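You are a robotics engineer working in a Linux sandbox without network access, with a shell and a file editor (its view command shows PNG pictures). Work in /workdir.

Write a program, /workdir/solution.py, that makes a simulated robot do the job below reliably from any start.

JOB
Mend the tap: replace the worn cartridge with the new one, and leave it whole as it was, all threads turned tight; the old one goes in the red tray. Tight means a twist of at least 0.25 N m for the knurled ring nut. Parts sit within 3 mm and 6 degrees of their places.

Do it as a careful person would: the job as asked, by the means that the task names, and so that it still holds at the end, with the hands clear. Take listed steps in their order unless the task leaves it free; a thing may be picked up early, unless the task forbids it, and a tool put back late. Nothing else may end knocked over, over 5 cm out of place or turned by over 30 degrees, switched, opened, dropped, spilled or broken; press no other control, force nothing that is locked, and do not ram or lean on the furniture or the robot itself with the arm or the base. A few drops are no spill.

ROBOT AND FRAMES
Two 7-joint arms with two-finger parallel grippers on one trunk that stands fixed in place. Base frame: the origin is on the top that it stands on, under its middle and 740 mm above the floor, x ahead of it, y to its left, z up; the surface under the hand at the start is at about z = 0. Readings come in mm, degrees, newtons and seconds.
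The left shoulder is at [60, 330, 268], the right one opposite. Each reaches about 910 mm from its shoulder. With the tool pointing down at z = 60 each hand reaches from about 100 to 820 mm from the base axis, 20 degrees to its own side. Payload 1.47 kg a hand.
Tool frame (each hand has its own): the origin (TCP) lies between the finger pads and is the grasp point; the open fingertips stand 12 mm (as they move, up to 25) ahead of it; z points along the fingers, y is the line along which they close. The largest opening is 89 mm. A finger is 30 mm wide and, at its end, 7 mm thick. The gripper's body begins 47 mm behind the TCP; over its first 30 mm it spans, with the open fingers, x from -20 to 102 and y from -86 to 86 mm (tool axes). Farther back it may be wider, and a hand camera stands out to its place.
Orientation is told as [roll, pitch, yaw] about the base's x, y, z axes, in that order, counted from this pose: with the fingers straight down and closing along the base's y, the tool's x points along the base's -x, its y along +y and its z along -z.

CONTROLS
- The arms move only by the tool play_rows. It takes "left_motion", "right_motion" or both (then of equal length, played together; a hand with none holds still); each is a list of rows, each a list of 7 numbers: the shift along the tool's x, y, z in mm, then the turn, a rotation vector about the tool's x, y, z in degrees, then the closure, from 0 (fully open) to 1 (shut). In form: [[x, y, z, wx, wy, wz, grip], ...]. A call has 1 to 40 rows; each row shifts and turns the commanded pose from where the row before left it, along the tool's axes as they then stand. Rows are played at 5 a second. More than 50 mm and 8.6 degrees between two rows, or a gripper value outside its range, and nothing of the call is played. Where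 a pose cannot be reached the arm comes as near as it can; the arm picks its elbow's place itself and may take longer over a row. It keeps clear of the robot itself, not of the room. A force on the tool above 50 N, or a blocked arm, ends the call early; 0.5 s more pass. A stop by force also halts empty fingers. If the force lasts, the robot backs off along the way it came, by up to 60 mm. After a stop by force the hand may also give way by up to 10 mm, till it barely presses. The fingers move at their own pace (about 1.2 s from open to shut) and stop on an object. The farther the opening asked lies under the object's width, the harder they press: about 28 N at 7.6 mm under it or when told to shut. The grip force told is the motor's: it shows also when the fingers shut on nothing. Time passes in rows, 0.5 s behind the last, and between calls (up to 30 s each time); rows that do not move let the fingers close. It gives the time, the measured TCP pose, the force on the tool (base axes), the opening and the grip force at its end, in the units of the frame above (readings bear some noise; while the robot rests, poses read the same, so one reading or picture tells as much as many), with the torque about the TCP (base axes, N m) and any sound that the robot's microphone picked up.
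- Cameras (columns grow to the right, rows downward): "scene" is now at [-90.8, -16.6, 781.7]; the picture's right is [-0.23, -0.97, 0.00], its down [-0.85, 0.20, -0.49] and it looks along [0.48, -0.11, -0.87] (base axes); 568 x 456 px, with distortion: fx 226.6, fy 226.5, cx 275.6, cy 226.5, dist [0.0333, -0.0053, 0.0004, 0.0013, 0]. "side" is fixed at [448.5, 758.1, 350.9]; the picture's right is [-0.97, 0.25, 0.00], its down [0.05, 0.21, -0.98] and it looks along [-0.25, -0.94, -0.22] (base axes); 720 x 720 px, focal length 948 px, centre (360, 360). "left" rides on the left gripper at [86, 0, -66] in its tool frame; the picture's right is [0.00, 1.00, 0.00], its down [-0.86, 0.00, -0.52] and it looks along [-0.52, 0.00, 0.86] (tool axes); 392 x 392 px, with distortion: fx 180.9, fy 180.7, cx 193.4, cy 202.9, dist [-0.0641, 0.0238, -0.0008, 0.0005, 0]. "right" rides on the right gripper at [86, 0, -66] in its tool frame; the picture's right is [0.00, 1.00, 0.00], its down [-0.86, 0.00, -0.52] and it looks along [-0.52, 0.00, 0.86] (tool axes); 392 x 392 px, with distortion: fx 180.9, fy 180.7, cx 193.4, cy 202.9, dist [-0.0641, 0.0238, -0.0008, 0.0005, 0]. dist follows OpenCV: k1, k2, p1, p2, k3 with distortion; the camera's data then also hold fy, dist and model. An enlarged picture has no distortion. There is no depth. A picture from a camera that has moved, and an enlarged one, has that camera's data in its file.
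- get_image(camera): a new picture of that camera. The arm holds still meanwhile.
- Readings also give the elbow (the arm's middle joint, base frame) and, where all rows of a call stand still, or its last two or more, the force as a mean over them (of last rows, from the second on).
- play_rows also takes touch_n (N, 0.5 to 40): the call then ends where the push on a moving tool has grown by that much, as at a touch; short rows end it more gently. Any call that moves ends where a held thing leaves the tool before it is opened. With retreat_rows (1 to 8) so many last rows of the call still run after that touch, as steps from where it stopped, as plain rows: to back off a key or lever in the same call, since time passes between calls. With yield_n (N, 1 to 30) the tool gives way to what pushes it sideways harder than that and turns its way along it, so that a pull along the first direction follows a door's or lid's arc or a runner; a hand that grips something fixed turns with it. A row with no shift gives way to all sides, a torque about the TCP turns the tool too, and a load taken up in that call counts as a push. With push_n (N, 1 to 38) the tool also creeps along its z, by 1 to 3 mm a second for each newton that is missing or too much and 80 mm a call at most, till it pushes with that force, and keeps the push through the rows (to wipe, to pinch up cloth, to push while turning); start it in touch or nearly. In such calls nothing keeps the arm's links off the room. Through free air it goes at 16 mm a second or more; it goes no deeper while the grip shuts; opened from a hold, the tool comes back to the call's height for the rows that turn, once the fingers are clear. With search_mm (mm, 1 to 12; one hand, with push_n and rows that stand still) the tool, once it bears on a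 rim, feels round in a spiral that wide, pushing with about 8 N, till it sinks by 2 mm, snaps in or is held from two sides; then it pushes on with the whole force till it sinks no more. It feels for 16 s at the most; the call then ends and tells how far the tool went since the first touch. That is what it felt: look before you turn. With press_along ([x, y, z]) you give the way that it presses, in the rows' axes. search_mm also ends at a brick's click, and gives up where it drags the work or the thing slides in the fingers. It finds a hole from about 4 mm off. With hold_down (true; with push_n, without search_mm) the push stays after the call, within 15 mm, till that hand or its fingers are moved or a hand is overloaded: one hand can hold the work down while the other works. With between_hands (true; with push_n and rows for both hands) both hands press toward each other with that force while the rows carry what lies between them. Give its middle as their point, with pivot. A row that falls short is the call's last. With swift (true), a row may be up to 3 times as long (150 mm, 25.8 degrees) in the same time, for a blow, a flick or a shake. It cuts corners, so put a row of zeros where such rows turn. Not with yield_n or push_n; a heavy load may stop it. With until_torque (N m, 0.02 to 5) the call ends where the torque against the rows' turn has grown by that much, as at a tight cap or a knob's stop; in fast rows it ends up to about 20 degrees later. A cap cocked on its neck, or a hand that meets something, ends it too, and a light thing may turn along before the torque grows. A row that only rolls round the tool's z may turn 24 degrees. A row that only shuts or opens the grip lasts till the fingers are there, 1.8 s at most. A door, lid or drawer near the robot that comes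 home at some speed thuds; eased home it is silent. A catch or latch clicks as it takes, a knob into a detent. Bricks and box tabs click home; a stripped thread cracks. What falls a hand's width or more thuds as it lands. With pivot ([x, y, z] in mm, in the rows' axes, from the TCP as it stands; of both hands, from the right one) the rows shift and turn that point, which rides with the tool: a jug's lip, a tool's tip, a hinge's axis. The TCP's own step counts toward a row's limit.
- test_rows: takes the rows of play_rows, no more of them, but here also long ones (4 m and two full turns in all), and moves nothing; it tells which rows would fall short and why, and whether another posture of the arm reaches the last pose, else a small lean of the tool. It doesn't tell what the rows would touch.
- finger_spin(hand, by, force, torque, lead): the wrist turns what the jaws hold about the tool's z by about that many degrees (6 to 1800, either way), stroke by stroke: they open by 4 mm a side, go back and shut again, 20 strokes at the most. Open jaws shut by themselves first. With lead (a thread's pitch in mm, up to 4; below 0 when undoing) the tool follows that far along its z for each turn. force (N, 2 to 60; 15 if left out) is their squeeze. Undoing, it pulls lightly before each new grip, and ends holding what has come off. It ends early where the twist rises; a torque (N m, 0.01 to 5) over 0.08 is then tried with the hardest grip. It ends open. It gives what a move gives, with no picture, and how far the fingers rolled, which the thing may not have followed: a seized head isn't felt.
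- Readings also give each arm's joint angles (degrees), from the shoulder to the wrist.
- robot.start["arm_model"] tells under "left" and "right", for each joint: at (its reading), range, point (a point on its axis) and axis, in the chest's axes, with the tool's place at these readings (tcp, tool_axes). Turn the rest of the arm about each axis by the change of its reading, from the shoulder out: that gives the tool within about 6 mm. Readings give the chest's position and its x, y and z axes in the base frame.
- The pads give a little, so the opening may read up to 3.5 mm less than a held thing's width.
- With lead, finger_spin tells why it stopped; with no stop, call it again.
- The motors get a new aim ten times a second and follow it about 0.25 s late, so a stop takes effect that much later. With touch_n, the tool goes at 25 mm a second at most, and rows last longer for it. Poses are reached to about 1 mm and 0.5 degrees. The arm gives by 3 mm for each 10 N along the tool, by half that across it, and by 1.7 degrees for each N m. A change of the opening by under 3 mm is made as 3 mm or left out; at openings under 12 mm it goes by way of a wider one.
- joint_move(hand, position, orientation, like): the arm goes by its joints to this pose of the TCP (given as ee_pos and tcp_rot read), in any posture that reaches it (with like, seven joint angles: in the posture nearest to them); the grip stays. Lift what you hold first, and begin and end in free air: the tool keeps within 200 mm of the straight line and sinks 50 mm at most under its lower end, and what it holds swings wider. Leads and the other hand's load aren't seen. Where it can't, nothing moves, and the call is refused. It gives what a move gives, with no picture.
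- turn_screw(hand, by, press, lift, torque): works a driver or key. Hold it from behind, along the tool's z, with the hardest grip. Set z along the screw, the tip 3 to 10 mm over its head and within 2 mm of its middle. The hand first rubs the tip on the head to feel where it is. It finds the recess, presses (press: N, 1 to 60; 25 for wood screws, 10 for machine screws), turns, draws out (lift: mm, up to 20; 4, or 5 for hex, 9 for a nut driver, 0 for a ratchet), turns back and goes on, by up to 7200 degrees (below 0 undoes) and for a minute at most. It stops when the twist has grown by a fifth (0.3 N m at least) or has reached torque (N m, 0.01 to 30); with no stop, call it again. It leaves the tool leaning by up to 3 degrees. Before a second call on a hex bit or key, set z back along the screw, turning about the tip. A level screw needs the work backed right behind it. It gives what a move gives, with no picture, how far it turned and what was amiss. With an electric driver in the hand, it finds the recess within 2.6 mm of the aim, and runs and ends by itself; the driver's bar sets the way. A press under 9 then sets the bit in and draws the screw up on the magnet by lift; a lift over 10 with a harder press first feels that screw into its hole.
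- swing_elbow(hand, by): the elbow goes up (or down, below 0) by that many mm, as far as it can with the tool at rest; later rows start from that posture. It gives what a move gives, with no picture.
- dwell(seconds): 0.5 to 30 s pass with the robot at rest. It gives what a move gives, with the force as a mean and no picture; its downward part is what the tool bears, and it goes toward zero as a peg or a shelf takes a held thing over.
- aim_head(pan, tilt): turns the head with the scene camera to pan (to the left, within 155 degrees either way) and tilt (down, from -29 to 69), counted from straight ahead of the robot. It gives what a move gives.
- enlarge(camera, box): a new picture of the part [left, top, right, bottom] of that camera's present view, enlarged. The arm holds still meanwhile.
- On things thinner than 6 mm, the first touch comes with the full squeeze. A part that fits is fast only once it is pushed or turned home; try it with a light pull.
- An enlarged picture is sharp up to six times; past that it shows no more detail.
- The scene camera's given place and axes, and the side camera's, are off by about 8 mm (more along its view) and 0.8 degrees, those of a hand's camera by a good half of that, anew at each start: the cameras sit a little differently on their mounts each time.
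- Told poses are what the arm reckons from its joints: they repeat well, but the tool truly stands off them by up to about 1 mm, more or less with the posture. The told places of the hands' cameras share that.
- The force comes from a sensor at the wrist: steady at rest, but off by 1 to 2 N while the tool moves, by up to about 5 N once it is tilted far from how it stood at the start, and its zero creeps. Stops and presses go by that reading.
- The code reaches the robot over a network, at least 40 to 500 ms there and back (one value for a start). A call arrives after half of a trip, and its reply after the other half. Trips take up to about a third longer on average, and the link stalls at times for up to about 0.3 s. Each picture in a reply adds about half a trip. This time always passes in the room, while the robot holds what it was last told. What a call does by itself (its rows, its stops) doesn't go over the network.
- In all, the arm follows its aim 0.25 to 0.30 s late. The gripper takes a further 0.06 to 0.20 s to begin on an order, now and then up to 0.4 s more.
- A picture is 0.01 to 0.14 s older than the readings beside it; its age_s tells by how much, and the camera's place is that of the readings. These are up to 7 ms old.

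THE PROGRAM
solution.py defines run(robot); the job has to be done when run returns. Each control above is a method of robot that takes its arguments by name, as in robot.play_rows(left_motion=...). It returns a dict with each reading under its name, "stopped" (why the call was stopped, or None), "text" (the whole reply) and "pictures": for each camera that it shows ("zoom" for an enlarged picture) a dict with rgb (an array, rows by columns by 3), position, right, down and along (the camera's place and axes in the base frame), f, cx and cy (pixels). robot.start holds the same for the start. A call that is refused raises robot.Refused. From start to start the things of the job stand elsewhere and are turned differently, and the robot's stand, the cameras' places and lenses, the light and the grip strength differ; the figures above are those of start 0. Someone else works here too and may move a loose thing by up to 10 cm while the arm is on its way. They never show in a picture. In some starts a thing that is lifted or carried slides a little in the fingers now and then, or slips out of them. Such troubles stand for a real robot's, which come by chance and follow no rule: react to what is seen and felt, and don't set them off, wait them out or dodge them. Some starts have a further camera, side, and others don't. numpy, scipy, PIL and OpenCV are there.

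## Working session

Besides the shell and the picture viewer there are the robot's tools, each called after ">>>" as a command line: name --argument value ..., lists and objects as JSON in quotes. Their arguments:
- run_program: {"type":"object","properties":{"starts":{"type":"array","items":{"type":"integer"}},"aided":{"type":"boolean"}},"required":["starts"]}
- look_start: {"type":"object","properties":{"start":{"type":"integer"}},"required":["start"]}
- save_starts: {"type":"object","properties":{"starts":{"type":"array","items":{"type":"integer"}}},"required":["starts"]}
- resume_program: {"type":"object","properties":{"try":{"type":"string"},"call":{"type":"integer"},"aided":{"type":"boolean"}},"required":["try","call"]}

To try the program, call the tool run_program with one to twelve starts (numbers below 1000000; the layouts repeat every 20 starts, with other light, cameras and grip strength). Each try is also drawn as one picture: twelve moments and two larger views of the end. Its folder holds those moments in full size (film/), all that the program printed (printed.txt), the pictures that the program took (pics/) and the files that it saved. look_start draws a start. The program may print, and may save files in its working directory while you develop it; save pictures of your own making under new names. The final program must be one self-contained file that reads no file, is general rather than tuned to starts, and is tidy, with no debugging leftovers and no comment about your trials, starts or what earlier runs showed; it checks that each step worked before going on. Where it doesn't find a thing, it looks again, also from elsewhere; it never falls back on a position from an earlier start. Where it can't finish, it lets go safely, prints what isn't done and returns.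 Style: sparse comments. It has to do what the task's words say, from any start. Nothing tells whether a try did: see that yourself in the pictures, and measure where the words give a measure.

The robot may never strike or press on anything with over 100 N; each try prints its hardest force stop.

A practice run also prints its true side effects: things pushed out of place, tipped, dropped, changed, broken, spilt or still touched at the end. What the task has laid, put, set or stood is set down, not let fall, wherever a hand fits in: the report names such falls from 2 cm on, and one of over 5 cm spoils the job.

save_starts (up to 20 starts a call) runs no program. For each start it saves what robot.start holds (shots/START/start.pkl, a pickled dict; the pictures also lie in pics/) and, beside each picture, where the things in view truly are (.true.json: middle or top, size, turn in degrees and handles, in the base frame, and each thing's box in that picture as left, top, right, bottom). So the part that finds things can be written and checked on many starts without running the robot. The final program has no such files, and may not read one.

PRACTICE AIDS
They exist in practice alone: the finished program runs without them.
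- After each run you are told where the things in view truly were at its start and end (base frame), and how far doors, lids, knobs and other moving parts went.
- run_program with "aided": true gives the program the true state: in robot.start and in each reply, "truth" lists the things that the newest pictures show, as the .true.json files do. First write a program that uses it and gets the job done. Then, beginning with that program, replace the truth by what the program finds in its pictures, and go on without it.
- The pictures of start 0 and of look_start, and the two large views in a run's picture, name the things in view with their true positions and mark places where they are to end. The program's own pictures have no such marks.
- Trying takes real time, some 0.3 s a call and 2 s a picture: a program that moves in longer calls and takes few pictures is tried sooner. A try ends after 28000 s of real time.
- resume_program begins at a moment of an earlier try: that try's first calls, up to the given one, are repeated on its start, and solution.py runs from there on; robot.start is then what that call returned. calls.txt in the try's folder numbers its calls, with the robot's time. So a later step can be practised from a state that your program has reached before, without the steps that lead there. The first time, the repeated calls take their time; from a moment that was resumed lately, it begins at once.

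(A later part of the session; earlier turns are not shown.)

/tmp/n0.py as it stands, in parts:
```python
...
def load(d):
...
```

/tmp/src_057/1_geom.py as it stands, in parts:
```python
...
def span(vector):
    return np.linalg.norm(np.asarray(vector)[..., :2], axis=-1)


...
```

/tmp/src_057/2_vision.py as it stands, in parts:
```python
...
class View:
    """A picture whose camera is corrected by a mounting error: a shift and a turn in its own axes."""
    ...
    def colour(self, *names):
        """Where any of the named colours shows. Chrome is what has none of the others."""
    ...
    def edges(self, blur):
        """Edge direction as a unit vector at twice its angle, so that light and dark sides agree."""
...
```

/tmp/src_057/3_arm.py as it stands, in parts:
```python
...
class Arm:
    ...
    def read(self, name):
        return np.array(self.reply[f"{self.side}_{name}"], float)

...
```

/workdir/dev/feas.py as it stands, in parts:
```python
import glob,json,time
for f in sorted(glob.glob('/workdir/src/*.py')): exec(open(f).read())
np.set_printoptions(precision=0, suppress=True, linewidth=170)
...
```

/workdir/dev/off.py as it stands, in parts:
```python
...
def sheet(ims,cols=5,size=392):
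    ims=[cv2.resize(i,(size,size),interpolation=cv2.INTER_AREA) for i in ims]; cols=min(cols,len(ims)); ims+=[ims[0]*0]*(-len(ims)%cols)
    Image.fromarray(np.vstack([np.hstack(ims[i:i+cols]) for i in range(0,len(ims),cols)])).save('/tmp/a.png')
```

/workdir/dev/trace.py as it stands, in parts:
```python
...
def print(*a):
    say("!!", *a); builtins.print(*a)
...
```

>>> run_program --starts '[188,242,253,254,255,256,257,258,259,260,262,268]' --aided true

```text
start 188: the program ran to its end; ended at 2239 s after 1267 calls; force stops 0; side effects: none; picture: runs/058_start188/film.png
truly, at the start (base frame, mm): new cartridge middle [165.0, 116.0, 39.0], turned -72.0 degrees; chrome dome middle [270.0, 250.0, 122.0], turned -90.0 degrees; mixer lever middle [236.0, 250.0, 158.0], turned -90.0 degrees; worn cartridge middle [268.0, 250.0, 121.0], turned -90.0 degrees; scrap top [357.0, 55.0, 4.0], turned -83.0 degrees; leaflet middle [511.0, 395.0, 133.0], turned -87.0 degrees; red tray middle [357.0, 55.0, 13.0], turned -83.0 degrees; contact glue tube middle [590.0, 760.0, 75.0], turned -99.0 degrees
truly, at the end (base frame, mm): new cartridge middle [268.0, 250.0, 121.0], turned -90.0 degrees; chrome dome middle [270.0, 250.0, 122.0], turned 51.0 degrees; mixer lever middle [236.0, 250.0, 158.0], turned -90.0 degrees; worn cartridge middle [394.0, 37.0, 43.0], turned -86.0 degrees; scrap top [394.0, 39.0, 4.0], turned -84.0 degrees; red tray middle [394.0, 39.0, 13.0], turned -84.0 degrees; leaflet middle [511.0, 395.0, 133.0], turned -87.0 degrees
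lever: the held thing left the tool
lever: stopped in row 4 (right hand): the held thing left the tool; the commanded pose is now the measured one
ring nut: the held thing left the tool
new cartridge: stopped in row 6 (left hand): the held thing left the tool; the commanded pose is now the measured one
ring nut: the held thing left the tool
dome: the held thing left the tool

start 242: the program ran to its end; ended at 1156 s after 700 calls; force stops 0; side effects: none; picture: runs/058_start242/film.png
truly, at the start (base frame, mm): new cartridge middle [202.0, -15.0, 39.0], turned 87.0 degrees; chrome dome middle [170.0, 200.0, 122.0], turned -90.0 degrees; mixer lever middle [136.0, 200.0, 158.0], turned -90.0 degrees; worn cartridge middle [168.0, 200.0, 121.0], turned -90.0 degrees; scrap top [173.0, -155.0, 4.0], turned -76.0 degrees; leaflet middle [414.0, 230.0, 133.0], turned -89.0 degrees; contact glue tube middle [490.0, 710.0, 75.0], turned -99.0 degrees
truly, at the end (base frame, mm): new cartridge middle [169.0, 200.0, 121.0], turned -91.0 degrees; chrome dome middle [170.0, 200.0, 122.0], turned -90.0 degrees; mixer lever middle [137.0, 201.0, 158.0], turned -92.0 degrees; worn cartridge middle [169.0, -158.0, 43.0], turned -122.0 degrees; scrap top [169.0, -158.0, 4.0], turned -74.0 degrees; red tray middle [169.0, -158.0, 13.0], turned -74.0 degrees
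new cartridge: the held thing left the tool

start 253: the program ran to its end; ended at 1023 s after 515 calls; force stops 0; side effects: tp dome on the floor; picture: runs/058_start253/film.png
truly, at the start (base frame, mm): new cartridge middle [346.0, -12.0, 39.0], turned -111.0 degrees; chrome dome middle [270.0, 100.0, 122.0], turned -90.0 degrees; mixer lever middle [236.0, 100.0, 158.0], turned -90.0 degrees; worn cartridge middle [268.0, 100.0, 121.0], turned -90.0 degrees; scrap top [188.0, -111.0, 4.0], turned -136.0 degrees; leaflet middle [495.0, 218.0, 133.0], turned -86.0 degrees; red tray middle [188.0, -111.0, 13.0], turned -136.0 degrees
truly, at the end (base frame, mm): 
lever: stopped in row 5 (left hand): the held thing left the tool; the commanded pose is now the measured one
dome: the held thing left the tool
Stopped: the dome was not found. Not done: take the dome off, unscrew the ring nut, put the worn cartridge in the tray, fit the new cartridge, tighten the ring nut, snap the dome on, snap the lever on.

start 254: the program ran to its end; ended at 1300 s after 707 calls; force stops 0; side effects: none; picture: runs/058_start254/film.png
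truly, at the start (base frame, mm): new cartridge middle [231.0, 4.0, 39.0], turned 93.0 degrees; chrome dome middle [220.0, 150.0, 122.0], turned -90.0 degrees; mixer lever middle [186.0, 150.0, 158.0], turned -90.0 degrees; worn cartridge middle [218.0, 150.0, 121.0], turned -90.0 degrees; scrap top [129.0, -37.0, 4.0], turned -2.0 degrees; leaflet middle [487.0, 345.0, 133.0], turned -111.0 degrees; contact glue tube middle [540.0, 660.0, 75.0], turned -99.0 degrees; red tray middle [129.0, -37.0, 13.0], turned -2.0 degrees
truly, at the end (base frame, mm): new cartridge middle [287.0, -13.0, 39.0], turned 78.0 degrees; knurled ring nut middle [220.0, 150.0, 117.0], turned -90.0 degrees; chrome dome middle [220.0, 150.0, 122.0], turned -90.0 degrees; mixer lever middle [227.0, 26.0, 32.0], turned -117.0 degrees; worn cartridge middle [219.0, 150.0, 121.0], turned -90.0 degrees; scrap top [129.0, -37.0, 4.0], turned -2.0 degrees; red tray middle [129.0, -37.0, 13.0], turned -2.0 degrees; leaflet middle [487.0, 345.0, 133.0], turned -111.0 degrees
lever: stopped in row 4 (left hand): the held thing left the tool; the commanded pose is now the measured one
Stopped: the lever was not found. Not done: take the lever off, take the dome off, unscrew the ring nut, put the worn cartridge in the tray, fit the new cartridge, tighten the ring nut, snap the dome on, snap the lever on.

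start 255: the program ran to its end; ended at 1160 s after 775 calls; force stops 0; side effects: none; picture: runs/058_start255/film.png
truly, at the start (base frame, mm): new cartridge middle [111.0, -1.0, 39.0], turned 177.0 degrees; chrome dome middle [170.0, 150.0, 122.0], turned -90.0 degrees; mixer lever middle [136.0, 150.0, 158.0], turned -90.0 degrees; scrap top [164.0, -161.0, 4.0], turned -80.0 degrees; leaflet middle [423.0, 205.0, 133.0], turned -78.0 degrees; contact glue tube middle [490.0, 660.0, 75.0], turned -99.0 degrees
truly, at the end (base frame, mm): new cartridge middle [168.0, 150.0, 121.0], turned -92.0 degrees; chrome dome middle [170.0, 150.0, 122.0], turned -91.0 degrees; mixer lever middle [301.0, -173.0, 14.0], turned -153.0 degrees; worn cartridge middle [161.0, -167.0, 43.0], turned -109.0 degrees; scrap top [162.0, -162.0, 4.0], turned -80.0 degrees; red tray middle [162.0, -162.0, 13.0], turned -80.0 degrees; leaflet middle [423.0, 205.0, 133.0], turned -78.0 degrees; contact glue tube middle [490.0, 660.0, 75.0], turned -99.0 degrees
lever: the held thing left the tool
lever: there is no free place for it
lever: there is no free place for it
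lever: there is no free place for it
lever: there is no free place for it
lever: there is no free place for it
lever: there is no free place for it
lever: there is no free place for it
Stopped: the lever could not be handled. Not done: snap the lever on.

start 256: the program ran to its end; ended at 745 s after 502 calls; force stops 0; side effects: none; picture: runs/058_start256/film.png
truly, at the start (base frame, mm): new cartridge middle [344.0, 221.0, 39.0], turned 32.0 degrees; chrome dome middle [220.0, 150.0, 122.0], turned -90.0 degrees; mixer lever middle [186.0, 150.0, 158.0], turned -90.0 degrees; worn cartridge middle [218.0, 150.0, 121.0], turned -90.0 degrees; scrap top [271.0, -38.0, 4.0], turned 109.0 degrees; leaflet middle [504.0, 164.0, 133.0], turned -97.0 degrees; red tray middle [271.0, -38.0, 13.0], turned 109.0 degrees
truly, at the end (base frame, mm): new cartridge middle [219.0, 150.0, 121.0], turned -91.0 degrees; chrome dome middle [220.0, 150.0, 122.0], turned -89.0 degrees; mixer lever middle [187.0, 151.0, 158.0], turned -92.0 degrees; worn cartridge middle [273.0, -40.0, 43.0], turned -47.0 degrees; scrap top [271.0, -38.0, 4.0], turned 109.0 degrees; red tray middle [271.0, -38.0, 13.0], turned 109.0 degrees; leaflet middle [504.0, 164.0, 133.0], turned -97.0 degrees
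worn cartridge: the held thing left the tool

start 257: the program ran to its end; ended at 1206 s after 1170 calls; force stops 0; side effects: none; picture: runs/058_start257/film.png
truly, at the start (base frame, mm): new cartridge middle [256.0, -1.0, 39.0], turned -72.0 degrees; chrome dome middle [170.0, 150.0, 122.0], turned -90.0 degrees; mixer lever middle [136.0, 150.0, 158.0], turned -90.0 degrees; worn cartridge middle [168.0, 150.0, 121.0], turned -90.0 degrees; scrap top [104.0, -128.0, 4.0], turned -153.0 degrees; leaflet middle [426.0, 159.0, 133.0], turned -82.0 degrees; contact glue tube middle [490.0, 660.0, 75.0], turned -99.0 degrees
truly, at the end (base frame, mm): new cartridge middle [169.0, 150.0, 121.0], turned -91.0 degrees; chrome dome middle [170.0, 150.0, 122.0], turned -90.0 degrees; mixer lever middle [136.0, 151.0, 158.0], turned -91.0 degrees; worn cartridge middle [138.0, -127.0, 43.0], turned -109.0 degrees; scrap top [142.0, -127.0, 4.0], turned -152.0 degrees; red tray middle [142.0, -127.0, 13.0], turned -152.0 degrees
ring nut: the held thing left the tool

start 258: the program ran to its end; ended at 1347 s after 756 calls; force stops 0; side effects: none; picture: runs/058_start258/film.png
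truly, at the start (base frame, mm): new cartridge middle [285.0, 145.0, 39.0], turned 39.0 degrees; chrome dome middle [170.0, 150.0, 122.0], turned -90.0 degrees; mixer lever middle [136.0, 150.0, 158.0], turned -90.0 degrees; worn cartridge middle [168.0, 150.0, 121.0], turned -90.0 degrees; scrap top [151.0, -81.0, 4.0], turned 59.0 degrees; leaflet middle [467.0, 330.0, 133.0], turned -78.0 degrees; contact glue tube middle [490.0, 660.0, 75.0], turned -99.0 degrees
truly, at the end (base frame, mm): new cartridge middle [168.0, 150.0, 121.0], turned -92.0 degrees; chrome dome middle [170.0, 150.0, 122.0], turned -90.0 degrees; mixer lever middle [137.0, 151.0, 158.0], turned -91.0 degrees; worn cartridge middle [193.0, -81.0, 43.0], turned 151.0 degrees; scrap top [189.0, -82.0, 4.0], turned 58.0 degrees; red tray middle [189.0, -82.0, 13.0], turned 58.0 degrees
worn cartridge: the held thing left the tool
worn cartridge: it does not stand

start 259: the program ran to its end; ended at 1166 s after 617 calls; force stops 0; side effects: none; picture: runs/058_start259/film.png
truly, at the start (base frame, mm): new cartridge middle [358.0, -27.0, 39.0], turned 163.0 degrees; chrome dome middle [270.0, 100.0, 122.0], turned -90.0 degrees; mixer lever middle [236.0, 100.0, 158.0], turned -90.0 degrees; worn cartridge middle [268.0, 100.0, 121.0], turned -90.0 degrees; scrap top [241.0, -130.0, 4.0], turned -61.0 degrees; leaflet middle [561.0, 158.0, 133.0], turned -88.0 degrees; red tray middle [241.0, -130.0, 13.0], turned -61.0 degrees
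truly, at the end (base frame, mm): new cartridge middle [268.0, 100.0, 121.0], turned -90.0 degrees; chrome dome middle [270.0, 100.0, 122.0], turned -90.0 degrees; mixer lever middle [236.0, 101.0, 158.0], turned -91.0 degrees; worn cartridge middle [239.0, -132.0, 43.0], turned -173.0 degrees; scrap top [241.0, -130.0, 4.0], turned -61.0 degrees; red tray middle [241.0, -130.0, 13.0], turned -61.0 degrees
ring nut: the held thing left the tool

start 260: the program ran to its end; ended at 1408 s after 822 calls; force stops 0; side effects: none; picture: runs/058_start260/film.png
truly, at the start (base frame, mm): new cartridge middle [206.0, 86.0, 39.0], turned -69.0 degrees; chrome dome middle [320.0, 50.0, 122.0], turned -90.0 degrees; mixer lever middle [286.0, 50.0, 158.0], turned -90.0 degrees; scrap top [225.0, -128.0, 4.0], turned 38.0 degrees; leaflet middle [570.0, 41.0, 133.0], turned -90.0 degrees; red tray middle [225.0, -128.0, 13.0], turned 38.0 degrees
truly, at the end (base frame, mm): new cartridge middle [319.0, 50.0, 121.0], turned -89.0 degrees; chrome dome middle [320.0, 50.0, 122.0], turned 0.0 degrees; mixer lever middle [286.0, 49.0, 158.0], turned -89.0 degrees; worn cartridge middle [214.0, -130.0, 43.0], turned -117.0 degrees; scrap top [219.0, -131.0, 4.0], turned 36.0 degrees; red tray middle [219.0, -131.0, 13.0], turned 36.0 degrees; leaflet middle [570.0, 41.0, 133.0], turned -90.0 degrees
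dome: the held thing left the tool
ring nut: the held thing left the tool
ring nut: the held thing left the tool

start 262: the program ran to its end; ended at 1951 s after 1115 calls; force stops 0; side effects: none; picture: runs/058_start262/film.png
truly, at the start (base frame, mm): new cartridge middle [202.0, -14.0, 39.0], turned 87.0 degrees; chrome dome middle [170.0, 200.0, 122.0], turned -90.0 degrees; mixer lever middle [136.0, 200.0, 158.0], turned -90.0 degrees; worn cartridge middle [168.0, 200.0, 121.0], turned -90.0 degrees; scrap top [173.0, -155.0, 4.0], turned -76.0 degrees; leaflet middle [413.0, 230.0, 133.0], turned -89.0 degrees; red tray middle [173.0, -155.0, 13.0], turned -76.0 degrees
truly, at the end (base frame, mm): new cartridge middle [168.0, 200.0, 121.0], turned -91.0 degrees; chrome dome middle [170.0, 200.0, 122.0], turned 57.0 degrees; mixer lever middle [136.0, 202.0, 158.0], turned -93.0 degrees; worn cartridge middle [173.0, -157.0, 43.0], turned -122.0 degrees; scrap top [173.0, -155.0, 4.0], turned -76.0 degrees; red tray middle [173.0, -155.0, 13.0], turned -76.0 degrees
lever: the held thing left the tool
lever: no hand can get at it
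lever: it does not stand
dome: the held thing left the tool

start 268: the program ran to its end; ended at 658 s after 333 calls; force stops 0; side effects: none; picture: runs/058_start268/film.png
truly, at the start (base frame, mm): new cartridge middle [165.0, 116.0, 39.0], turned -72.0 degrees; chrome dome middle [270.0, 250.0, 122.0], turned -90.0 degrees; mixer lever middle [236.0, 250.0, 158.0], turned -90.0 degrees; worn cartridge middle [268.0, 250.0, 121.0], turned -90.0 degrees; scrap top [357.0, 55.0, 4.0], turned -83.0 degrees; leaflet middle [511.0, 395.0, 133.0], turned -87.0 degrees; red tray middle [357.0, 55.0, 13.0], turned -83.0 degrees
truly, at the end (base frame, mm): new cartridge middle [165.0, 116.0, 39.0], turned -72.0 degrees; knurled ring nut middle [270.0, 250.0, 117.0], turned -90.0 degrees; chrome dome middle [270.0, 250.0, 122.0], turned -90.0 degrees; mixer lever middle [-42.0, 185.0, 14.0], turned -127.0 degrees; worn cartridge middle [268.0, 250.0, 121.0], turned -90.0 degrees; scrap top [357.0, 55.0, 4.0], turned -83.0 degrees; leaflet middle [511.0, 395.0, 133.0], turned -87.0 degrees; red tray middle [357.0, 55.0, 13.0], turned -83.0 degrees
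lever: the held thing left the tool
lever: stopped in row 3 (left hand): the held thing left the tool; the commanded pose is now the measured one
Stopped: the lever was not found. Not done: take the lever off, take the dome off, unscrew the ring nut, put the worn cartridge in the tray, fit the new cartridge, tighten the ring nut, snap the dome on, snap the lever on.
```

```bash
cd /workdir && f() { n=$(grep -v "test_rows\|^  File\|^    [~^]\|play_rows R\|swing_elbow R" runs/$1/log.txt | grep -n "DROP\|^!!" | head -1 | cut -d: -f1); W=$3 ./lg $1 $((n-$4)) $2 | grep -v "stow\|free_hands"; }; f 058_start255 34 200 0; echo; f 058_start254 26 200 4
```

```text
#### DROP lever transfer:lever/mount:lever/approach #424 t=680 at l [290.3 -51.4 182.7 121.9   0.1   0. ] F=[ 0.   0.7 -0.3] w=0.0
    approach RAISED Mishap('the held thing left the tool') #424 t=680 at l [290.3 -51.4 182.7 121.9   0.1   0. ] F=[ 0.   0.7 -0.3] w=0.0 []
!! lever: the held thing left the tool
      release lever #426 t=685 at l [290.3 -51.3 182.6 121.9   0.1   0. ] F=[ 0.2  0.7 -0.3] w=60.5 
      approach lever [289.4 -49.9 200.  120.    0.    0. ] strain -1 room 110 q [ 68.4  -3.1  -9.5 125.2  -0.6  57.9  -0.6] 
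      approach lever [336.  84. 200. 150.   0.   0.] strain 12 room 35 q [ 60.5 -18.4 -17.7 139.5  -6.5  58.2  17.3] 
        approach lever [328.2 102.6 200.  210.    0.    0. ] strain 70 room 26 q [ 48.8 -21.4  -8.  142.8  -3.4  58.5  73.1] 
      identify lever at [328.2 102.6   0. ] [[0.27, 0.47]] -> 0.00  [40s]
      approach lever [ 268. -128.  200.  120.    0.    0.] strain 6 room 113 q [ 63.5   7.9   2.3 112.   -0.5  60.2   6.3] 
        approach lever [ 256.7 -140.3  200.    30.     0.     0. ] strain -83 room 116 q [ 63.2   9.2   4.4 110.3  -0.9  60.6 -81.9] 
      identify lever at [ 256.7 -140.3    0. ] [[0.69, 0.7]] -> 0.56 (array([ 246.3, -147.8,   13.5]), 180, -174) TILTED [250.0, -181.0, 14.0] 180 yaw -175.0 z [0.0, 27.0] [50s]
    search lever {'name': 'mixer lever', 'centre': [250.0, -181.0, 14.0], 'size': [42.0, 109.0, 27.0], 'yaw': -175.0, 'tilt': 180, 'foot_top_z': [0.0, 27.0]} [109s]
    find_tray  moved 4 [-2.  0.] 
        approach RAISED NoRoom('the hand has no room') #452 t=719 at l [ 257.4 -140.8  200.5   30.2   -0.1    0.1] F=[0.6 0.7 0. ] w=60.5 []
        approach RAISED NoRoom('the hand has no room') #457 t=687 at r [ 469.5 -355.3  329.5 -179.8    0.1   -0.1] F=[-0.1  1.2 -0.8] w=0.0 []
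        approach lever [ 261.3 -147.8   56.   180.     0.     0. ] strain 67 room 31 q [ 26.4  23.1  44.2 113.9 -20.3  51.2  81.5] 
      drag lever #468 t=765 at l [ 310.4 -147.   113.1  179.9    0.1    0.2] F=[ 0.5  0.3 -0.1] w=0.0 [23s]
    retrieve lever #468 t=765 at l [ 310.4 -147.   113.1  179.9    0.1    0.2] F=[ 0.5  0.3 -0.1] w=0.0 [32s]
      approach lever [ 296.3 -147.8  200.   120.     0.     0. ] strain 4 room 147 q [ 21.9  19.2  47.2 104.1 -15.7  63.7  14.8] 
        approach lever [ 296.  -148.1  200.    30.     0.     0. ] strain -86 room 140 q [ 33.1  16.4  34.  104.1 -10.1  62.9 -79.1] 
      identify lever at [ 296.  -148.1    0. ] [[0.64, 0.65]] -> 0.54 (array([ 296.1, -149.7,   13.5]), 180, -174) TILTED [299.0, -183.0, 14.0] 180 yaw -175.0 z [0.0, 27.0] [38s]
    search lever {'name': 'mixer lever', 'centre': [299.0, -183.0, 14.0], 'size': [42.0, 109.0, 27.0], 'yaw': -175.0, 'tilt': 180, 'foot_top_z': [0.0, 27.0]} [44s]
    find_tray  moved 0 [-2.  0.] 
        approach lever [ 302.3 -211.4   27.    95.7    0.     0. ] strain -18 room 37 q [ 47.9  34.8  21.6  95.3 -14.9  53.2  -9.1] 
      grasp lever #494 t=809 at l [ 302.4 -211.4   27.4   95.8    0.3    0.3] F=[0.3 0.7 0.2] w=22.1 
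      hand_over lever #526 t=854 at r [ 290.2 -100.   329.6 -180.     0.1  -89.8] F=[ 0.1  1.2 -0.7] w=41.6 [46s]
    retrieve lever #526 t=854 at r [ 290.2 -100.   329.6 -180.     0.1  -89.8] F=[ 0.1  1.2 -0.7] w=41.6 [59s]

   #69 play_rows ['heard: pop']
    bear  to 175.0 dF [-2.2  1.5 -1.2] #69 t=85 at l [221.3 149.5 172.1 179.8  -0.3   0.1] F=[-2.3  0.9 -1.5] w=41.6 
   #70 play_rows ['heard: thud', 'stopped in row 4 (left hand): the held thing left the tool; the commanded pose is now the measured one']
  take RAISED Mishap('stopped in row 4 (left hand): the held thing left the tool; the commanded pose is now the measured one') #70 t=87 at l [221.7 149.9 197.1 179.8  -0.2   0.2] F=[ 0.1 -0.4 -0.6] w=
!! lever: stopped in row 4 (left hand): the held thing left the tool; the commanded pose is now the measured one
      release lever #72 t=92 at l [221.6 149.9 196.9 179.8  -0.2   0.2] F=[ 0.1 -0.2 -0.2] w=60.4 
        approach lever [220.8 149.9 240.  180.    0.    0. ] strain 48 room 110 q [ 33.  -49.8  11.7 153.5   9.4  75.9  38. ] 
        approach lever [220.8 149.9 240.   90.    0.    0. ] strain -42 room 128 q [ 57.  -49.1  -6.7 153.7  -5.4  75.2 -36.3] 
      left_on_tap lever False [] False {'name': 'mixer lever', 'centre': [154.0, 37.0, 17.0], 'size': [42.0, 109.0, 27.0], 'yaw': 144.0, 'tilt': 90, 'foot_top_z': [-10.0, 44.0]} 
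      approach lever [221.9 150.  200.  120.    0.    0. ] strain -12 room 115 q [ 49.2 -47.4  -0.9 159.7  -0.9  67.8 -11. ] 
        approach lever [224.2 152.2 200.  210.    0.    0. ] strain 77 room 104 q [ 27.  -49.4  17.8 159.   14.3  69.7  63.5] 
      identify lever at [224.2 152.2  15. ] [[0.47, 0.53]] -> 0.00  [17s]
      approach lever [288.  84. 200. 120.   0.   0.] strain -13 room 63 q [ 42.9 -24.5   4.  145.3   1.8  59.2 -14.1] 
        approach lever [274.8  91.7 200.  210.    0.    0. ] strain 78 room 34 q [ 27.6 -29.5  18.7 147.8  10.4  60.7  68.7] 
      identify lever at [274.8  91.7   6. ] [[0.5, 0.65]] -> 0.00  [40s]
      approach lever [288. 128. 200. 150.   0.   0.] strain 12 room 49 q [ 36.9 -31.8   4.2 150.6   2.6  60.9   9.3] 
        approach lever [274.8 138.7 290.  240.    0.    0. ] strain 102 room 106 q [ 26.8 -39.   11.1 139.7   7.1  78.8  94. ] 
      identify lever at [274.8 138.7   8.5] [[0.5, 0.6]] -> 0.00  [47s]
      approach lever [244. 108. 200. 120.   0.   0.] strain -10 room 42 q [ 57.6 -35.7  -6.7 153.   -4.4  62.6  -5.8] [15s]
        approach lever [235.7 100.8 290.   30.    0.    0. ] strain -97 room 106 q [ 75.8 -40.1 -17.2 139.5 -11.2  79.4 -85.2] 
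      identify lever at [235.7 100.8  13.1] [[0.45, 0.46]] -> 0.00  [53s]
      approach lever [268. 172. 200. 180.   0.   0.] strain 37 room 32 q [ 31.5 -42.6   5.  157.1   3.9  65.3  33.5] [16s]
        approach lever [267.5 183.  290.  270.    0.    0. ] strain 125 room 107 q [ 13.  -47.7  15.5 143.6  11.4  83.1 112.1] 
      identify lever at [267.5 183.   10. ] [[0.53, 0.58]] -> 0.00  [60s]
```

```bash
cd /workdir && grep -v "test_rows\|stow\|free_hands" runs/058_start268/log.txt | sed -n 18,40p | cut -c1-220
```

```text
!! lever: the held thing left the tool
      release lever #77 t=92 at l [268.9 249.9 177.2 179.7   0.1   0.2] F=[-0.3 -0.3 -0.3] w=54.9 
        approach lever [269.4 249.9 240.  210.    0.    0. ] strain 51 room 109 q [  3.2 -54.6  13.4 155.3  11.   78.8  38.8] 
        approach lever [269.4 249.9 240.  120.    0.    0. ] strain -39 room 112 q [ 28.3 -53.1  -5.5 155.5  -4.6  77.7 -34.1] 
      left_on_tap lever True [] [269.4 249.9 144.9] {'name': 'mixer lever', 'centre': [237.0, 250.0, 159.0], 'size': [42.0, 109.0, 27.0], 'yaw': -90.0, 'tilt': 0, 'foot_top_z': [145.0, 172.0]} 
    search lever {'name': 'mixer lever', 'centre': [237.0, 250.0, 159.0], 'size': [42.0, 109.0, 27.0], 'yaw': -90.0, 'tilt': 0, 'foot_top_z': [145.0, 172.0]} 
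  recover lever #90 t=102 at l [269.7 249.8 239.8 119.9  -0.2   0. ] F=[-0.5  0.  -0.1] w=54.9 [21s]
      approach lever [269.4 249.9 167.9 179.9   0.    0. ] strain 21 room 114 q [ 11.4 -53.3   7.5 157.4   6.2  76.   14. ] 
    grasp lever #99 t=118 at l [269.8 250.  167.8 179.7   0.    0.3] F=[-0.7  0.2 -0.1] w=41.6 
    bear  to 175.8 dF [-0.1 -0.3 -1.6] #104 t=124 at l [269.3 249.7 177.6 179.7   0.    0.3] F=[-0.8 -0.2 -1.6] w=41.6 
   #105 play_rows ['stopped in row 3 (left hand): the held thing left the tool; the commanded pose is now the measured one']
  take RAISED Mishap('stopped in row 3 (left hand): the held thing left the tool; the commanded pose is now the measured one') #105 t=125 at l [270.2 250.3 197.5 179.7   0.1   0.3] F=[-0.5 -0.2 -0.4] w=9.2 []
!! lever: stopped in row 3 (left hand): the held thing left the tool; the commanded pose is now the measured one
      release lever #107 t=130 at l [270.2 250.3 197.3 179.7   0.    0.3] F=[-0.3 -0.2 -0.3] w=60.8 
        approach lever [269.4 249.9 240.  210.    0.    0. ] strain 51 room 109 q [ 12.5 -53.7   6.2 155.8   5.3  77.5  44.9] 
        approach lever [269.4 249.9 240.  120.    0.    0. ] strain -39 room 112 q [ 28.3 -53.6  -5.8 155.7  -4.5  77.6 -34.3] 
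      left_on_tap lever False [] False {'name': 'mixer lever', 'centre': [-42.0, 185.0, 14.0], 'size': [42.0, 109.0, 27.0], 'yaw': -127.0, 'tilt': 0, 'foot_top_z': [0.0, 27.0]} 
      approach lever [269.8 250.2 200.  150.    0.    0. ] strain -9 room 132 q [ 19.7 -52.8   0.9 162.1   0.8  70.4 -10.1] 
        approach lever [270.  249.7 200.  240.    0.    0. ] strain 81 room 99 q [  2.5 -54.5  15.8 161.7  13.5  72.1  67.6] 
      identify lever at [270.  249.7  15. ] [[0.48, 0.5]] -> 0.00  [31s]
      approach lever [332. 320. 200. 180.   0.   0.] strain 2 room 48 q [  8.9 -39.6  -6.4 155.5  -4.3  64.    5.8] 
        approach lever [320.6 310.7 200.   90.    0.    0. ] strain -86 room 43 q [ 24.8 -44.5 -18.7 156.7 -13.9  66.9 -73.1] 
      identify lever at [320.6 310.7   5.9] [[0.42, 0.44]] -> 0.00  [43s]
```

```bash
cd /workdir && grep -v "test_rows\|stow\|free_hands" runs/058_start255/log.txt | awk '/retrieve lever #526/{f=1} f' | head -16 | cut -c1-200; echo; grep "identify\|search\|left_on" runs/058_start254/log.txt | cut -c1-230 | sed -n 7,50p
```

```text
    retrieve lever #526 t=854 at r [ 290.2 -100.   329.6 -180.     0.1  -89.8] F=[ 0.1  1.2 -0.7] w=41.6 [59s]
        approach lever [ 240.     0.    23.  -118.6    0.     0. ] strain 0 room 36 q [ 34.9  -8.2  26.8 145.8   6.   41.4  -4.3] [19s]
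        approach lever [290.  -50.   23.  -69.4   0.    0. ] strain 60 room 34 q [ 35.8  -9.9  15.  148.1   4.3  41.7 -63.1] 
        approach lever [ 290.  -125.    23.   -78.3    0.     0. ] strain 60 room 28 q [ 32.  -21.   10.3 158.3   5.2  42.7 -63.7] 
        approach lever [ 365.  -125.    23.   -56.1    0.     0. ] strain 90 room 52 q [ 31.   -8.7   2.8 147.4   0.6  41.4 -90.3] 
        approach lever [ 315. -200.   23.  -63.    0.    0.] strain 90 room 37 q [ 27.3 -26.4  -0.3 162.7  -0.4  43.4 -89.8] 
      park RAISED NoRoom('there is no free place for it') #562 t=903 at r [ 315.3 -200.3  113.1  -62.9   -0.1    0.2] F=[ 0.3  1.6 -0.5] w=41.6 []
!! lever: there is no free place for it
        approach lever [ 240.     0.    23.  -118.6    0.     0. ] strain 0 room 36 q [ 29.9  -8.3  31.5 145.6   6.7  41.9  -5.1] 
        approach lever [290.  -50.   23.  -69.4   0.    0. ] strain 60 room 34 q [ 31.4 -10.1  19.3 148.2   5.2  41.7 -63.8] 
        approach lever [ 290.  -125.    23.   -78.3    0.     0. ] strain 60 room 28 q [ 28.6 -21.5  13.9 158.5   7.7  42.7 -65.8] 
        approach lever [ 365.  -125.    23.   -56.1    0.     0. ] strain 90 room 52 q [ 27.1  -8.4   6.8 147.1   1.7  41.7 -91.2] 
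        approach lever [ 315. -200.   23.  -63.    0.    0.] strain 90 room 37 q [ 24.1 -26.    3.1 162.4   2.1  43.8 -91.2] 
      park RAISED NoRoom('there is no free place for it') #592 t=938 at r [ 314.7 -199.8  112.4  -63.3    0.1   -0.2] F=[ 0.3  1.5 -0.5] w=41.6 []
!! lever: there is no free place for it
        approach lever [ 240.     0.    23.  -118.6    0.     0. ] strain 0 room 36 q [ 25.9  -8.7  35.8 145.6   7.6  42.   -5.8] 

      identify lever at [256.1 222.4   6.2] [[0.5, 0.58]] -> 0.00  [88s]
      identify lever at [211.9 230.    4.1] [[0.31, 0.4]] -> 0.00  [82s]
      identify lever at [174.8 195.5  10.2] [[0.24, 0.35]] -> 0.00  [63s]
      identify lever at [174.  144.8  10.8] [[0.32, 0.34]] -> 0.01  [59s]
      identify lever at [124.2 147.    0. ] [[0.25, 0.34]] -> 0.00  [38s]
      identify lever at [215.7  67.2   2.3] [[0.31, 0.42]] -> 0.13  [81s]
      identify lever at [173.   98.1   8.3] [[0.37, 0.41]] -> 0.00  [60s]
      identify lever at [247.3  -4.9   0. ] [[0.43, 0.45]] -> 0.00  [26s]
      identify lever at [171.5  36.    0. ] [[0.47, 0.54]] -> 0.08  [57s]
      identify lever at [128.6  60.8   0. ] [[0.59, 0.6]] -> 0.53 (array([128. ,  56. ,  20.9]), 90, 54) TILTED [154.0, 37.0, 17.0] 90 yaw 144.0 z [-10.0, 44.0] [23s]
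    search lever {'name': 'mixer lever', 'centre': [154.0, 37.0, 17.0], 'size': [42.0, 109.0, 27.0], 'yaw': 144.0, 'tilt': 90, 'foot_top_z': [-10.0, 44.0]} [1022s]
      identify lever at [145.3  48.8   0. ] [[0.51, 0.81]] -> 0.66 (array([159.4,  54.6,  19.1]), 155, -22) TILTED [183.0, 37.0, 33.0] 157 yaw -124.0 z [-3.0, 68.0] [29s]
    search lever {'name': 'mixer lever', 'centre': [183.0, 37.0, 33.0], 'size': [42.0, 109.0, 27.0], 'yaw': -124.0, 'tilt': 157, 'foot_top_z': [-3.0, 68.0]} [34s]
      identify lever at [178.4  43.5   0. ] [[0.54, 0.79]] -> 0.64 (array([176.4,  38.3,  19.4]), 156, -32) TILTED [201.0, 21.0, 33.0] 157 yaw -124.0 z [-1.0, 66.0] [25s]
    search lever {'name': 'mixer lever', 'centre': [201.0, 21.0, 33.0], 'size': [42.0, 109.0, 27.0], 'yaw': -124.0, 'tilt': 157, 'foot_top_z': [-1.0, 66.0]} [29s]
      identify lever at [196.   54.7   2.2] [[0.57, 0.8]] -> 0.62 (array([195.9,  49.9,  18.3]), 157, -30) TILTED [221.0, 33.0, 33.0] 158 yaw -123.0 z [-1.0, 66.0] [35s]
    search lever {'name': 'mixer lever', 'centre': [221.0, 33.0, 33.0], 'size': [42.0, 109.0, 27.0], 'yaw': -123.0, 'tilt': 158, 'foot_top_z': [-1.0, 66.0]} [39s]
        identify lever at [195.2  40.2   1.7] [[0.37, 0.72]] -> 0.30  [26s]
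      identify lever at [242.6  52.1   1.7] [[0.37, 0.72]] -> 0.34 (array([195.2,  40.2,  13.5]), 0, 0) TILTED [227.0, 26.0, 32.0] 157 yaw -117.0 z [-3.0, 67.0] [55s]
      identify lever at [295.4  -5.8   0. ] [[0.35, 0.41]] -> 0.30  [19s]
      identify lever at [257.1   3.4   0. ] [[0.37, 0.46]] -> 0.32  
      identify lever at [275.1  85.9   5.9] [[0.48, 0.66]] -> 0.00  [24s]
      identify lever at [196.3  38.5   0. ] [[0.45, 0.48]] -> 0.36 (array([197.1,  39.7,  13.5]), 180, -121) TILTED [227.0, 26.0, 32.0] 157 yaw -117.0 z [-3.0, 67.0] 
      identify lever at [232.4 101.3  13.4] [[0.43, 0.46]] -> 0.00  [21s]
      identify lever at [274.4 132.7   8.6] [[0.48, 0.61]] -> 0.00  [22s]
      identify lever at [193.1  83.9   8.9] [[0.4, 0.56]] -> 0.24  [21s]
      identify lever at [164.5 111.2   6.1] [[0.34, 0.37]] -> 0.00  [22s]
      identify lever at [270.7 179.6   9.6] [[0.5, 0.63]] -> 0.04  [22s]
      identify lever at [119.1 145.    0. ] [[0.32, 0.34]] -> 0.00  
      identify lever at [174.7 158.3  10.5] [[0.25, 0.35]] -> 0.00  [22s]
      identify lever at [268.9 220.3   5.5] [[0.5, 0.6]] -> 0.00  [22s]
      identify lever at [ 85.7 -24.1   3.9] [[0.4, 0.44]] -> 0.04  [21s]
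      identify lever at [222.7 229.9   4.2] [[0.28, 0.38]] -> 0.00  [22s]
      identify lever at [169.9 203.4   7.1] [[0.19, 0.29]] -> 0.00  [25s]
      identify lever at [124.8 285.3   0. ] [[0.3, 0.41]] -> 0.07  [17s]
      identify lever at [ 133.7 -361.7    0. ] [[0.28, 0.31]] -> 0.06  
      identify lever at [580.7 150.4   0. ] [[0.38, 0.57]] -> 0.00  
      identify lever at [615.3 271.    0. ] [[0.31, 0.58]] -> 0.00  
      identify lever at [605.6 218.3   0. ] [[0.27, 0.38]] -> 0.00  
      left_on_tap lever False [] False {'name': 'mixer lever', 'centre': [227.0, 26.0, 32.0], 'size': [42.0, 109.0, 27.0], 'yaw': -117.0, 'tilt': 157, 'foot_top_z': [-3.0, 67.0]} [16s]
    search RAISED GiveUp('the lever was not found') #705 t=1294 at l [221.1 150.5 240.7  90.5   0.2   0. ] F=[-0.3  0.5 -0.5] w=0.0 []
```

```bash
cd /workdir && grep -v "test_rows\|stow\|free_hands" runs/058_start254/log.txt | awk '/search lever/{f=1} f' | grep -v "200\.  *[0-9]*\. \|identify\|290\. " | head -24 | cut -c1-190
cat > /tmp/p1.py <<'E'
import glob,pickle
for f in sorted(glob.glob('/workdir/src/*.py')): exec(open(f).read())
from PIL import Image
L=pickle.load(open('/workdir/runs/058_start255/log.pkl','rb'))
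c=[x for x in L if 526<x['n']<=562]; print([(x['n'],x['kind'],x['green']) for x in c][:2], L[0]['green'],L[5]['green'])
ims=[]
for x in c[:4]:
    v=View(x['pic'],x['error'],x['green']); m=v.colour('table')|(span(v.edges(2.5))<0.2)
    ims.append(np.vstack([x['pic']['rgb'],np.dstack([v.colour('table')*255,m*255,m*0]).astype(np.uint8)]))
Image.fromarray(np.hstack(ims)).save('/tmp/a.png')
E
python3 /tmp/p1.py
```

```text
    search lever {'name': 'mixer lever', 'centre': [154.0, 37.0, 17.0], 'size': [42.0, 109.0, 27.0], 'yaw': 144.0, 'tilt': 90, 'foot_top_z': [-10.0, 44.0]} [1022s]
    find_tray  moved 4 [-3. -5.] 
        approach lever [128.   56.   32.2 -35.7  22.    0. ] strain -140 room 3 q [ 100.8   -4.8  -34.7  145.6    9.8   57.5 -155.9] 
      grasp lever #248 t=554 at l [127.8  55.9  32.3 -35.4  21.8  -0.1] F=[-0.5  0.1 -0.3] w=26.7 
    retrieve lever #249 t=556 at l [143.6  45.8  78.6 -35.3  21.8  -0.1] F=[-0.6  0.2 -1.5] w=26.7 [17s]
      release lever #252 t=561 at l [143.1  45.6  72.6 -35.3  21.8   0. ] F=[0.1 0.2 0. ] w=39.6 
    search lever {'name': 'mixer lever', 'centre': [183.0, 37.0, 33.0], 'size': [42.0, 109.0, 27.0], 'yaw': -124.0, 'tilt': 157, 'foot_top_z': [-3.0, 68.0]} [34s]
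    find_tray  moved 8 [ 5. -3.] 
        approach RAISED NoRoom('the hand has no room') #265 t=576 at l [145.4  48.1 199.4  30.    0.    0.1] F=[-0.5 -0.1 -0.7] w=39.6 []
        approach RAISED NoRoom('the hand has no room') #270 t=564 at r [ 469.4 -355.1  329.6 -179.8    0.2   -0.1] F=[-0.5  0.  -0.2] w=0.0 []
        approach lever [158.8  54.9  79.2 135.    0.    0. ] strain 25 room 37 q [ 52.6 -29.6  18.3 158.7  11.6  50.4  15.8] 
      drag lever #282 t=618 at l [178.1  38.6 126.6 134.8  -0.2   0. ] F=[-0.1  0.1 -0.6] w=0.0 [17s]
    retrieve lever #282 t=618 at l [178.1  38.6 126.6 134.8  -0.2   0. ] F=[-0.1  0.1 -0.6] w=0.0 [26s]
    search lever {'name': 'mixer lever', 'centre': [201.0, 21.0, 33.0], 'size': [42.0, 109.0, 27.0], 'yaw': -124.0, 'tilt': 157, 'foot_top_z': [-1.0, 66.0]} [29s]
    find_tray  moved 4 [ 1. -3.] 
        approach RAISED NoRoom('the hand has no room') #296 t=630 at l [178.   43.7 199.5  30.   -0.1  -0.2] F=[-0.5  0.2 -0.7] w=0.0 []
        approach RAISED NoRoom('the hand has no room') #301 t=623 at r [ 469.4 -355.1  329.6 -179.8    0.2   -0.1] F=[-0.1  0.  -0.2] w=0.0 []
        approach lever [175.9  38.7  77.6  60.    0.    0. ] strain -52 room 28 q [ 52.6 -24.4  16.4 155.9   8.8  47.9 -58.3] 
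      drag lever #312 t=669 at l [194.4  54.6 121.8  59.9   0.   -0.3] F=[-0.7  0.4 -1.2] w=0.0 [15s]
    retrieve lever #312 t=669 at l [194.4  54.6 121.8  59.9   0.   -0.3] F=[-0.7  0.4 -1.2] w=0.0 [23s]
    search lever {'name': 'mixer lever', 'centre': [221.0, 33.0, 33.0], 'size': [42.0, 109.0, 27.0], 'yaw': -123.0, 'tilt': 158, 'foot_top_z': [-1.0, 66.0]} [39s]
    find_tray  moved 2 [ 3. -3.] 
        approach RAISED NoRoom('the hand has no room') #327 t=684 at l [196.   53.7 198.9  30.2  -0.2   0.2] F=[-0.5  0.3 -0.9] w=0.0 []
        approach RAISED NoRoom('the hand has no room') #333 t=674 at r [ 469.4 -355.1  329.6 -179.8    0.2   -0.1] F=[-0.1  0.  -0.1] w=0.0 []
[(541, 'get_image', None), (546, 'get_image', array([-0.19637966, -0.23205042], dtype=float32))] None [-0.1707623  -0.20890212]Traceback (most recent call last):
  File "/tmp/p1.py", line 8, in <module>
    v=View(x['pic'],x['error'],x['green']); m=v.colour('table')|(span(v.edges(2.5))<0.2)
                                              ~~~~~~~~^^^^^^^^^
  File "<string>", line 50, in colour
  File "<string>", line 40, in tint
TypeError: unsupported operand type(s) for -: 'float' and 'NoneType'
```

View /tmp/a.png

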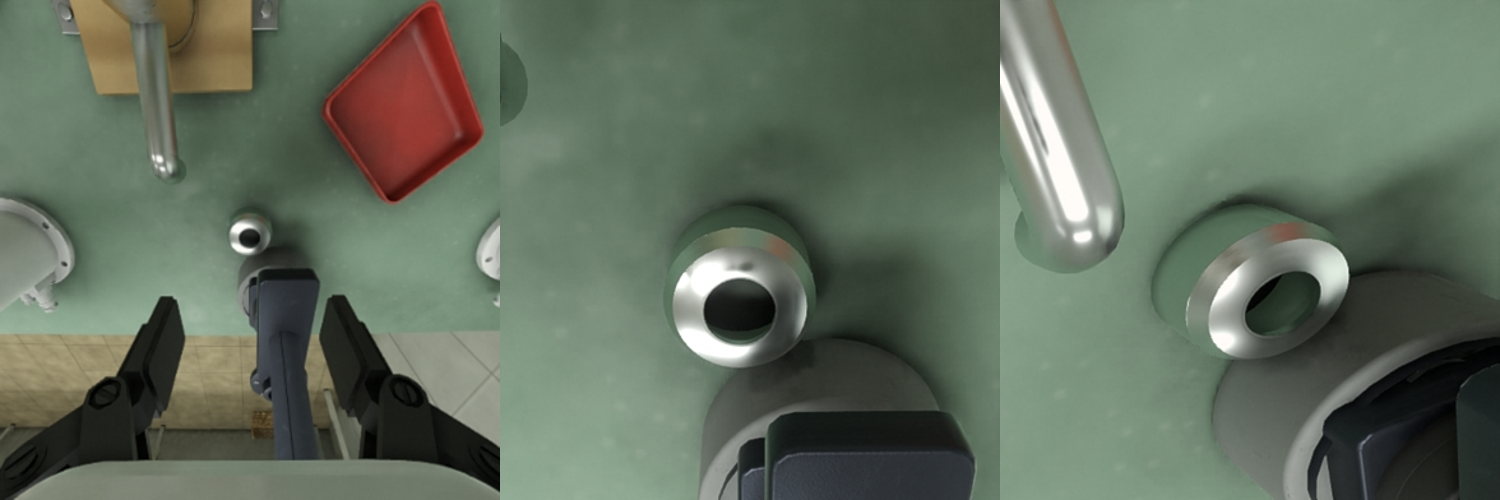

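```bash
cd /workdir && sed -i "s/v=View(x\['pic'\],x\['error'\],x\['green'\])/v=View(x['pic'],x['error'],c[1]['green'])/" /tmp/p1.py && python3 /tmp/p1.py
```

```text
[(541, 'get_image', None), (546, 'get_image', array([-0.19637966, -0.23205042], dtype=float32))] None [-0.1707623  -0.20890212]
```

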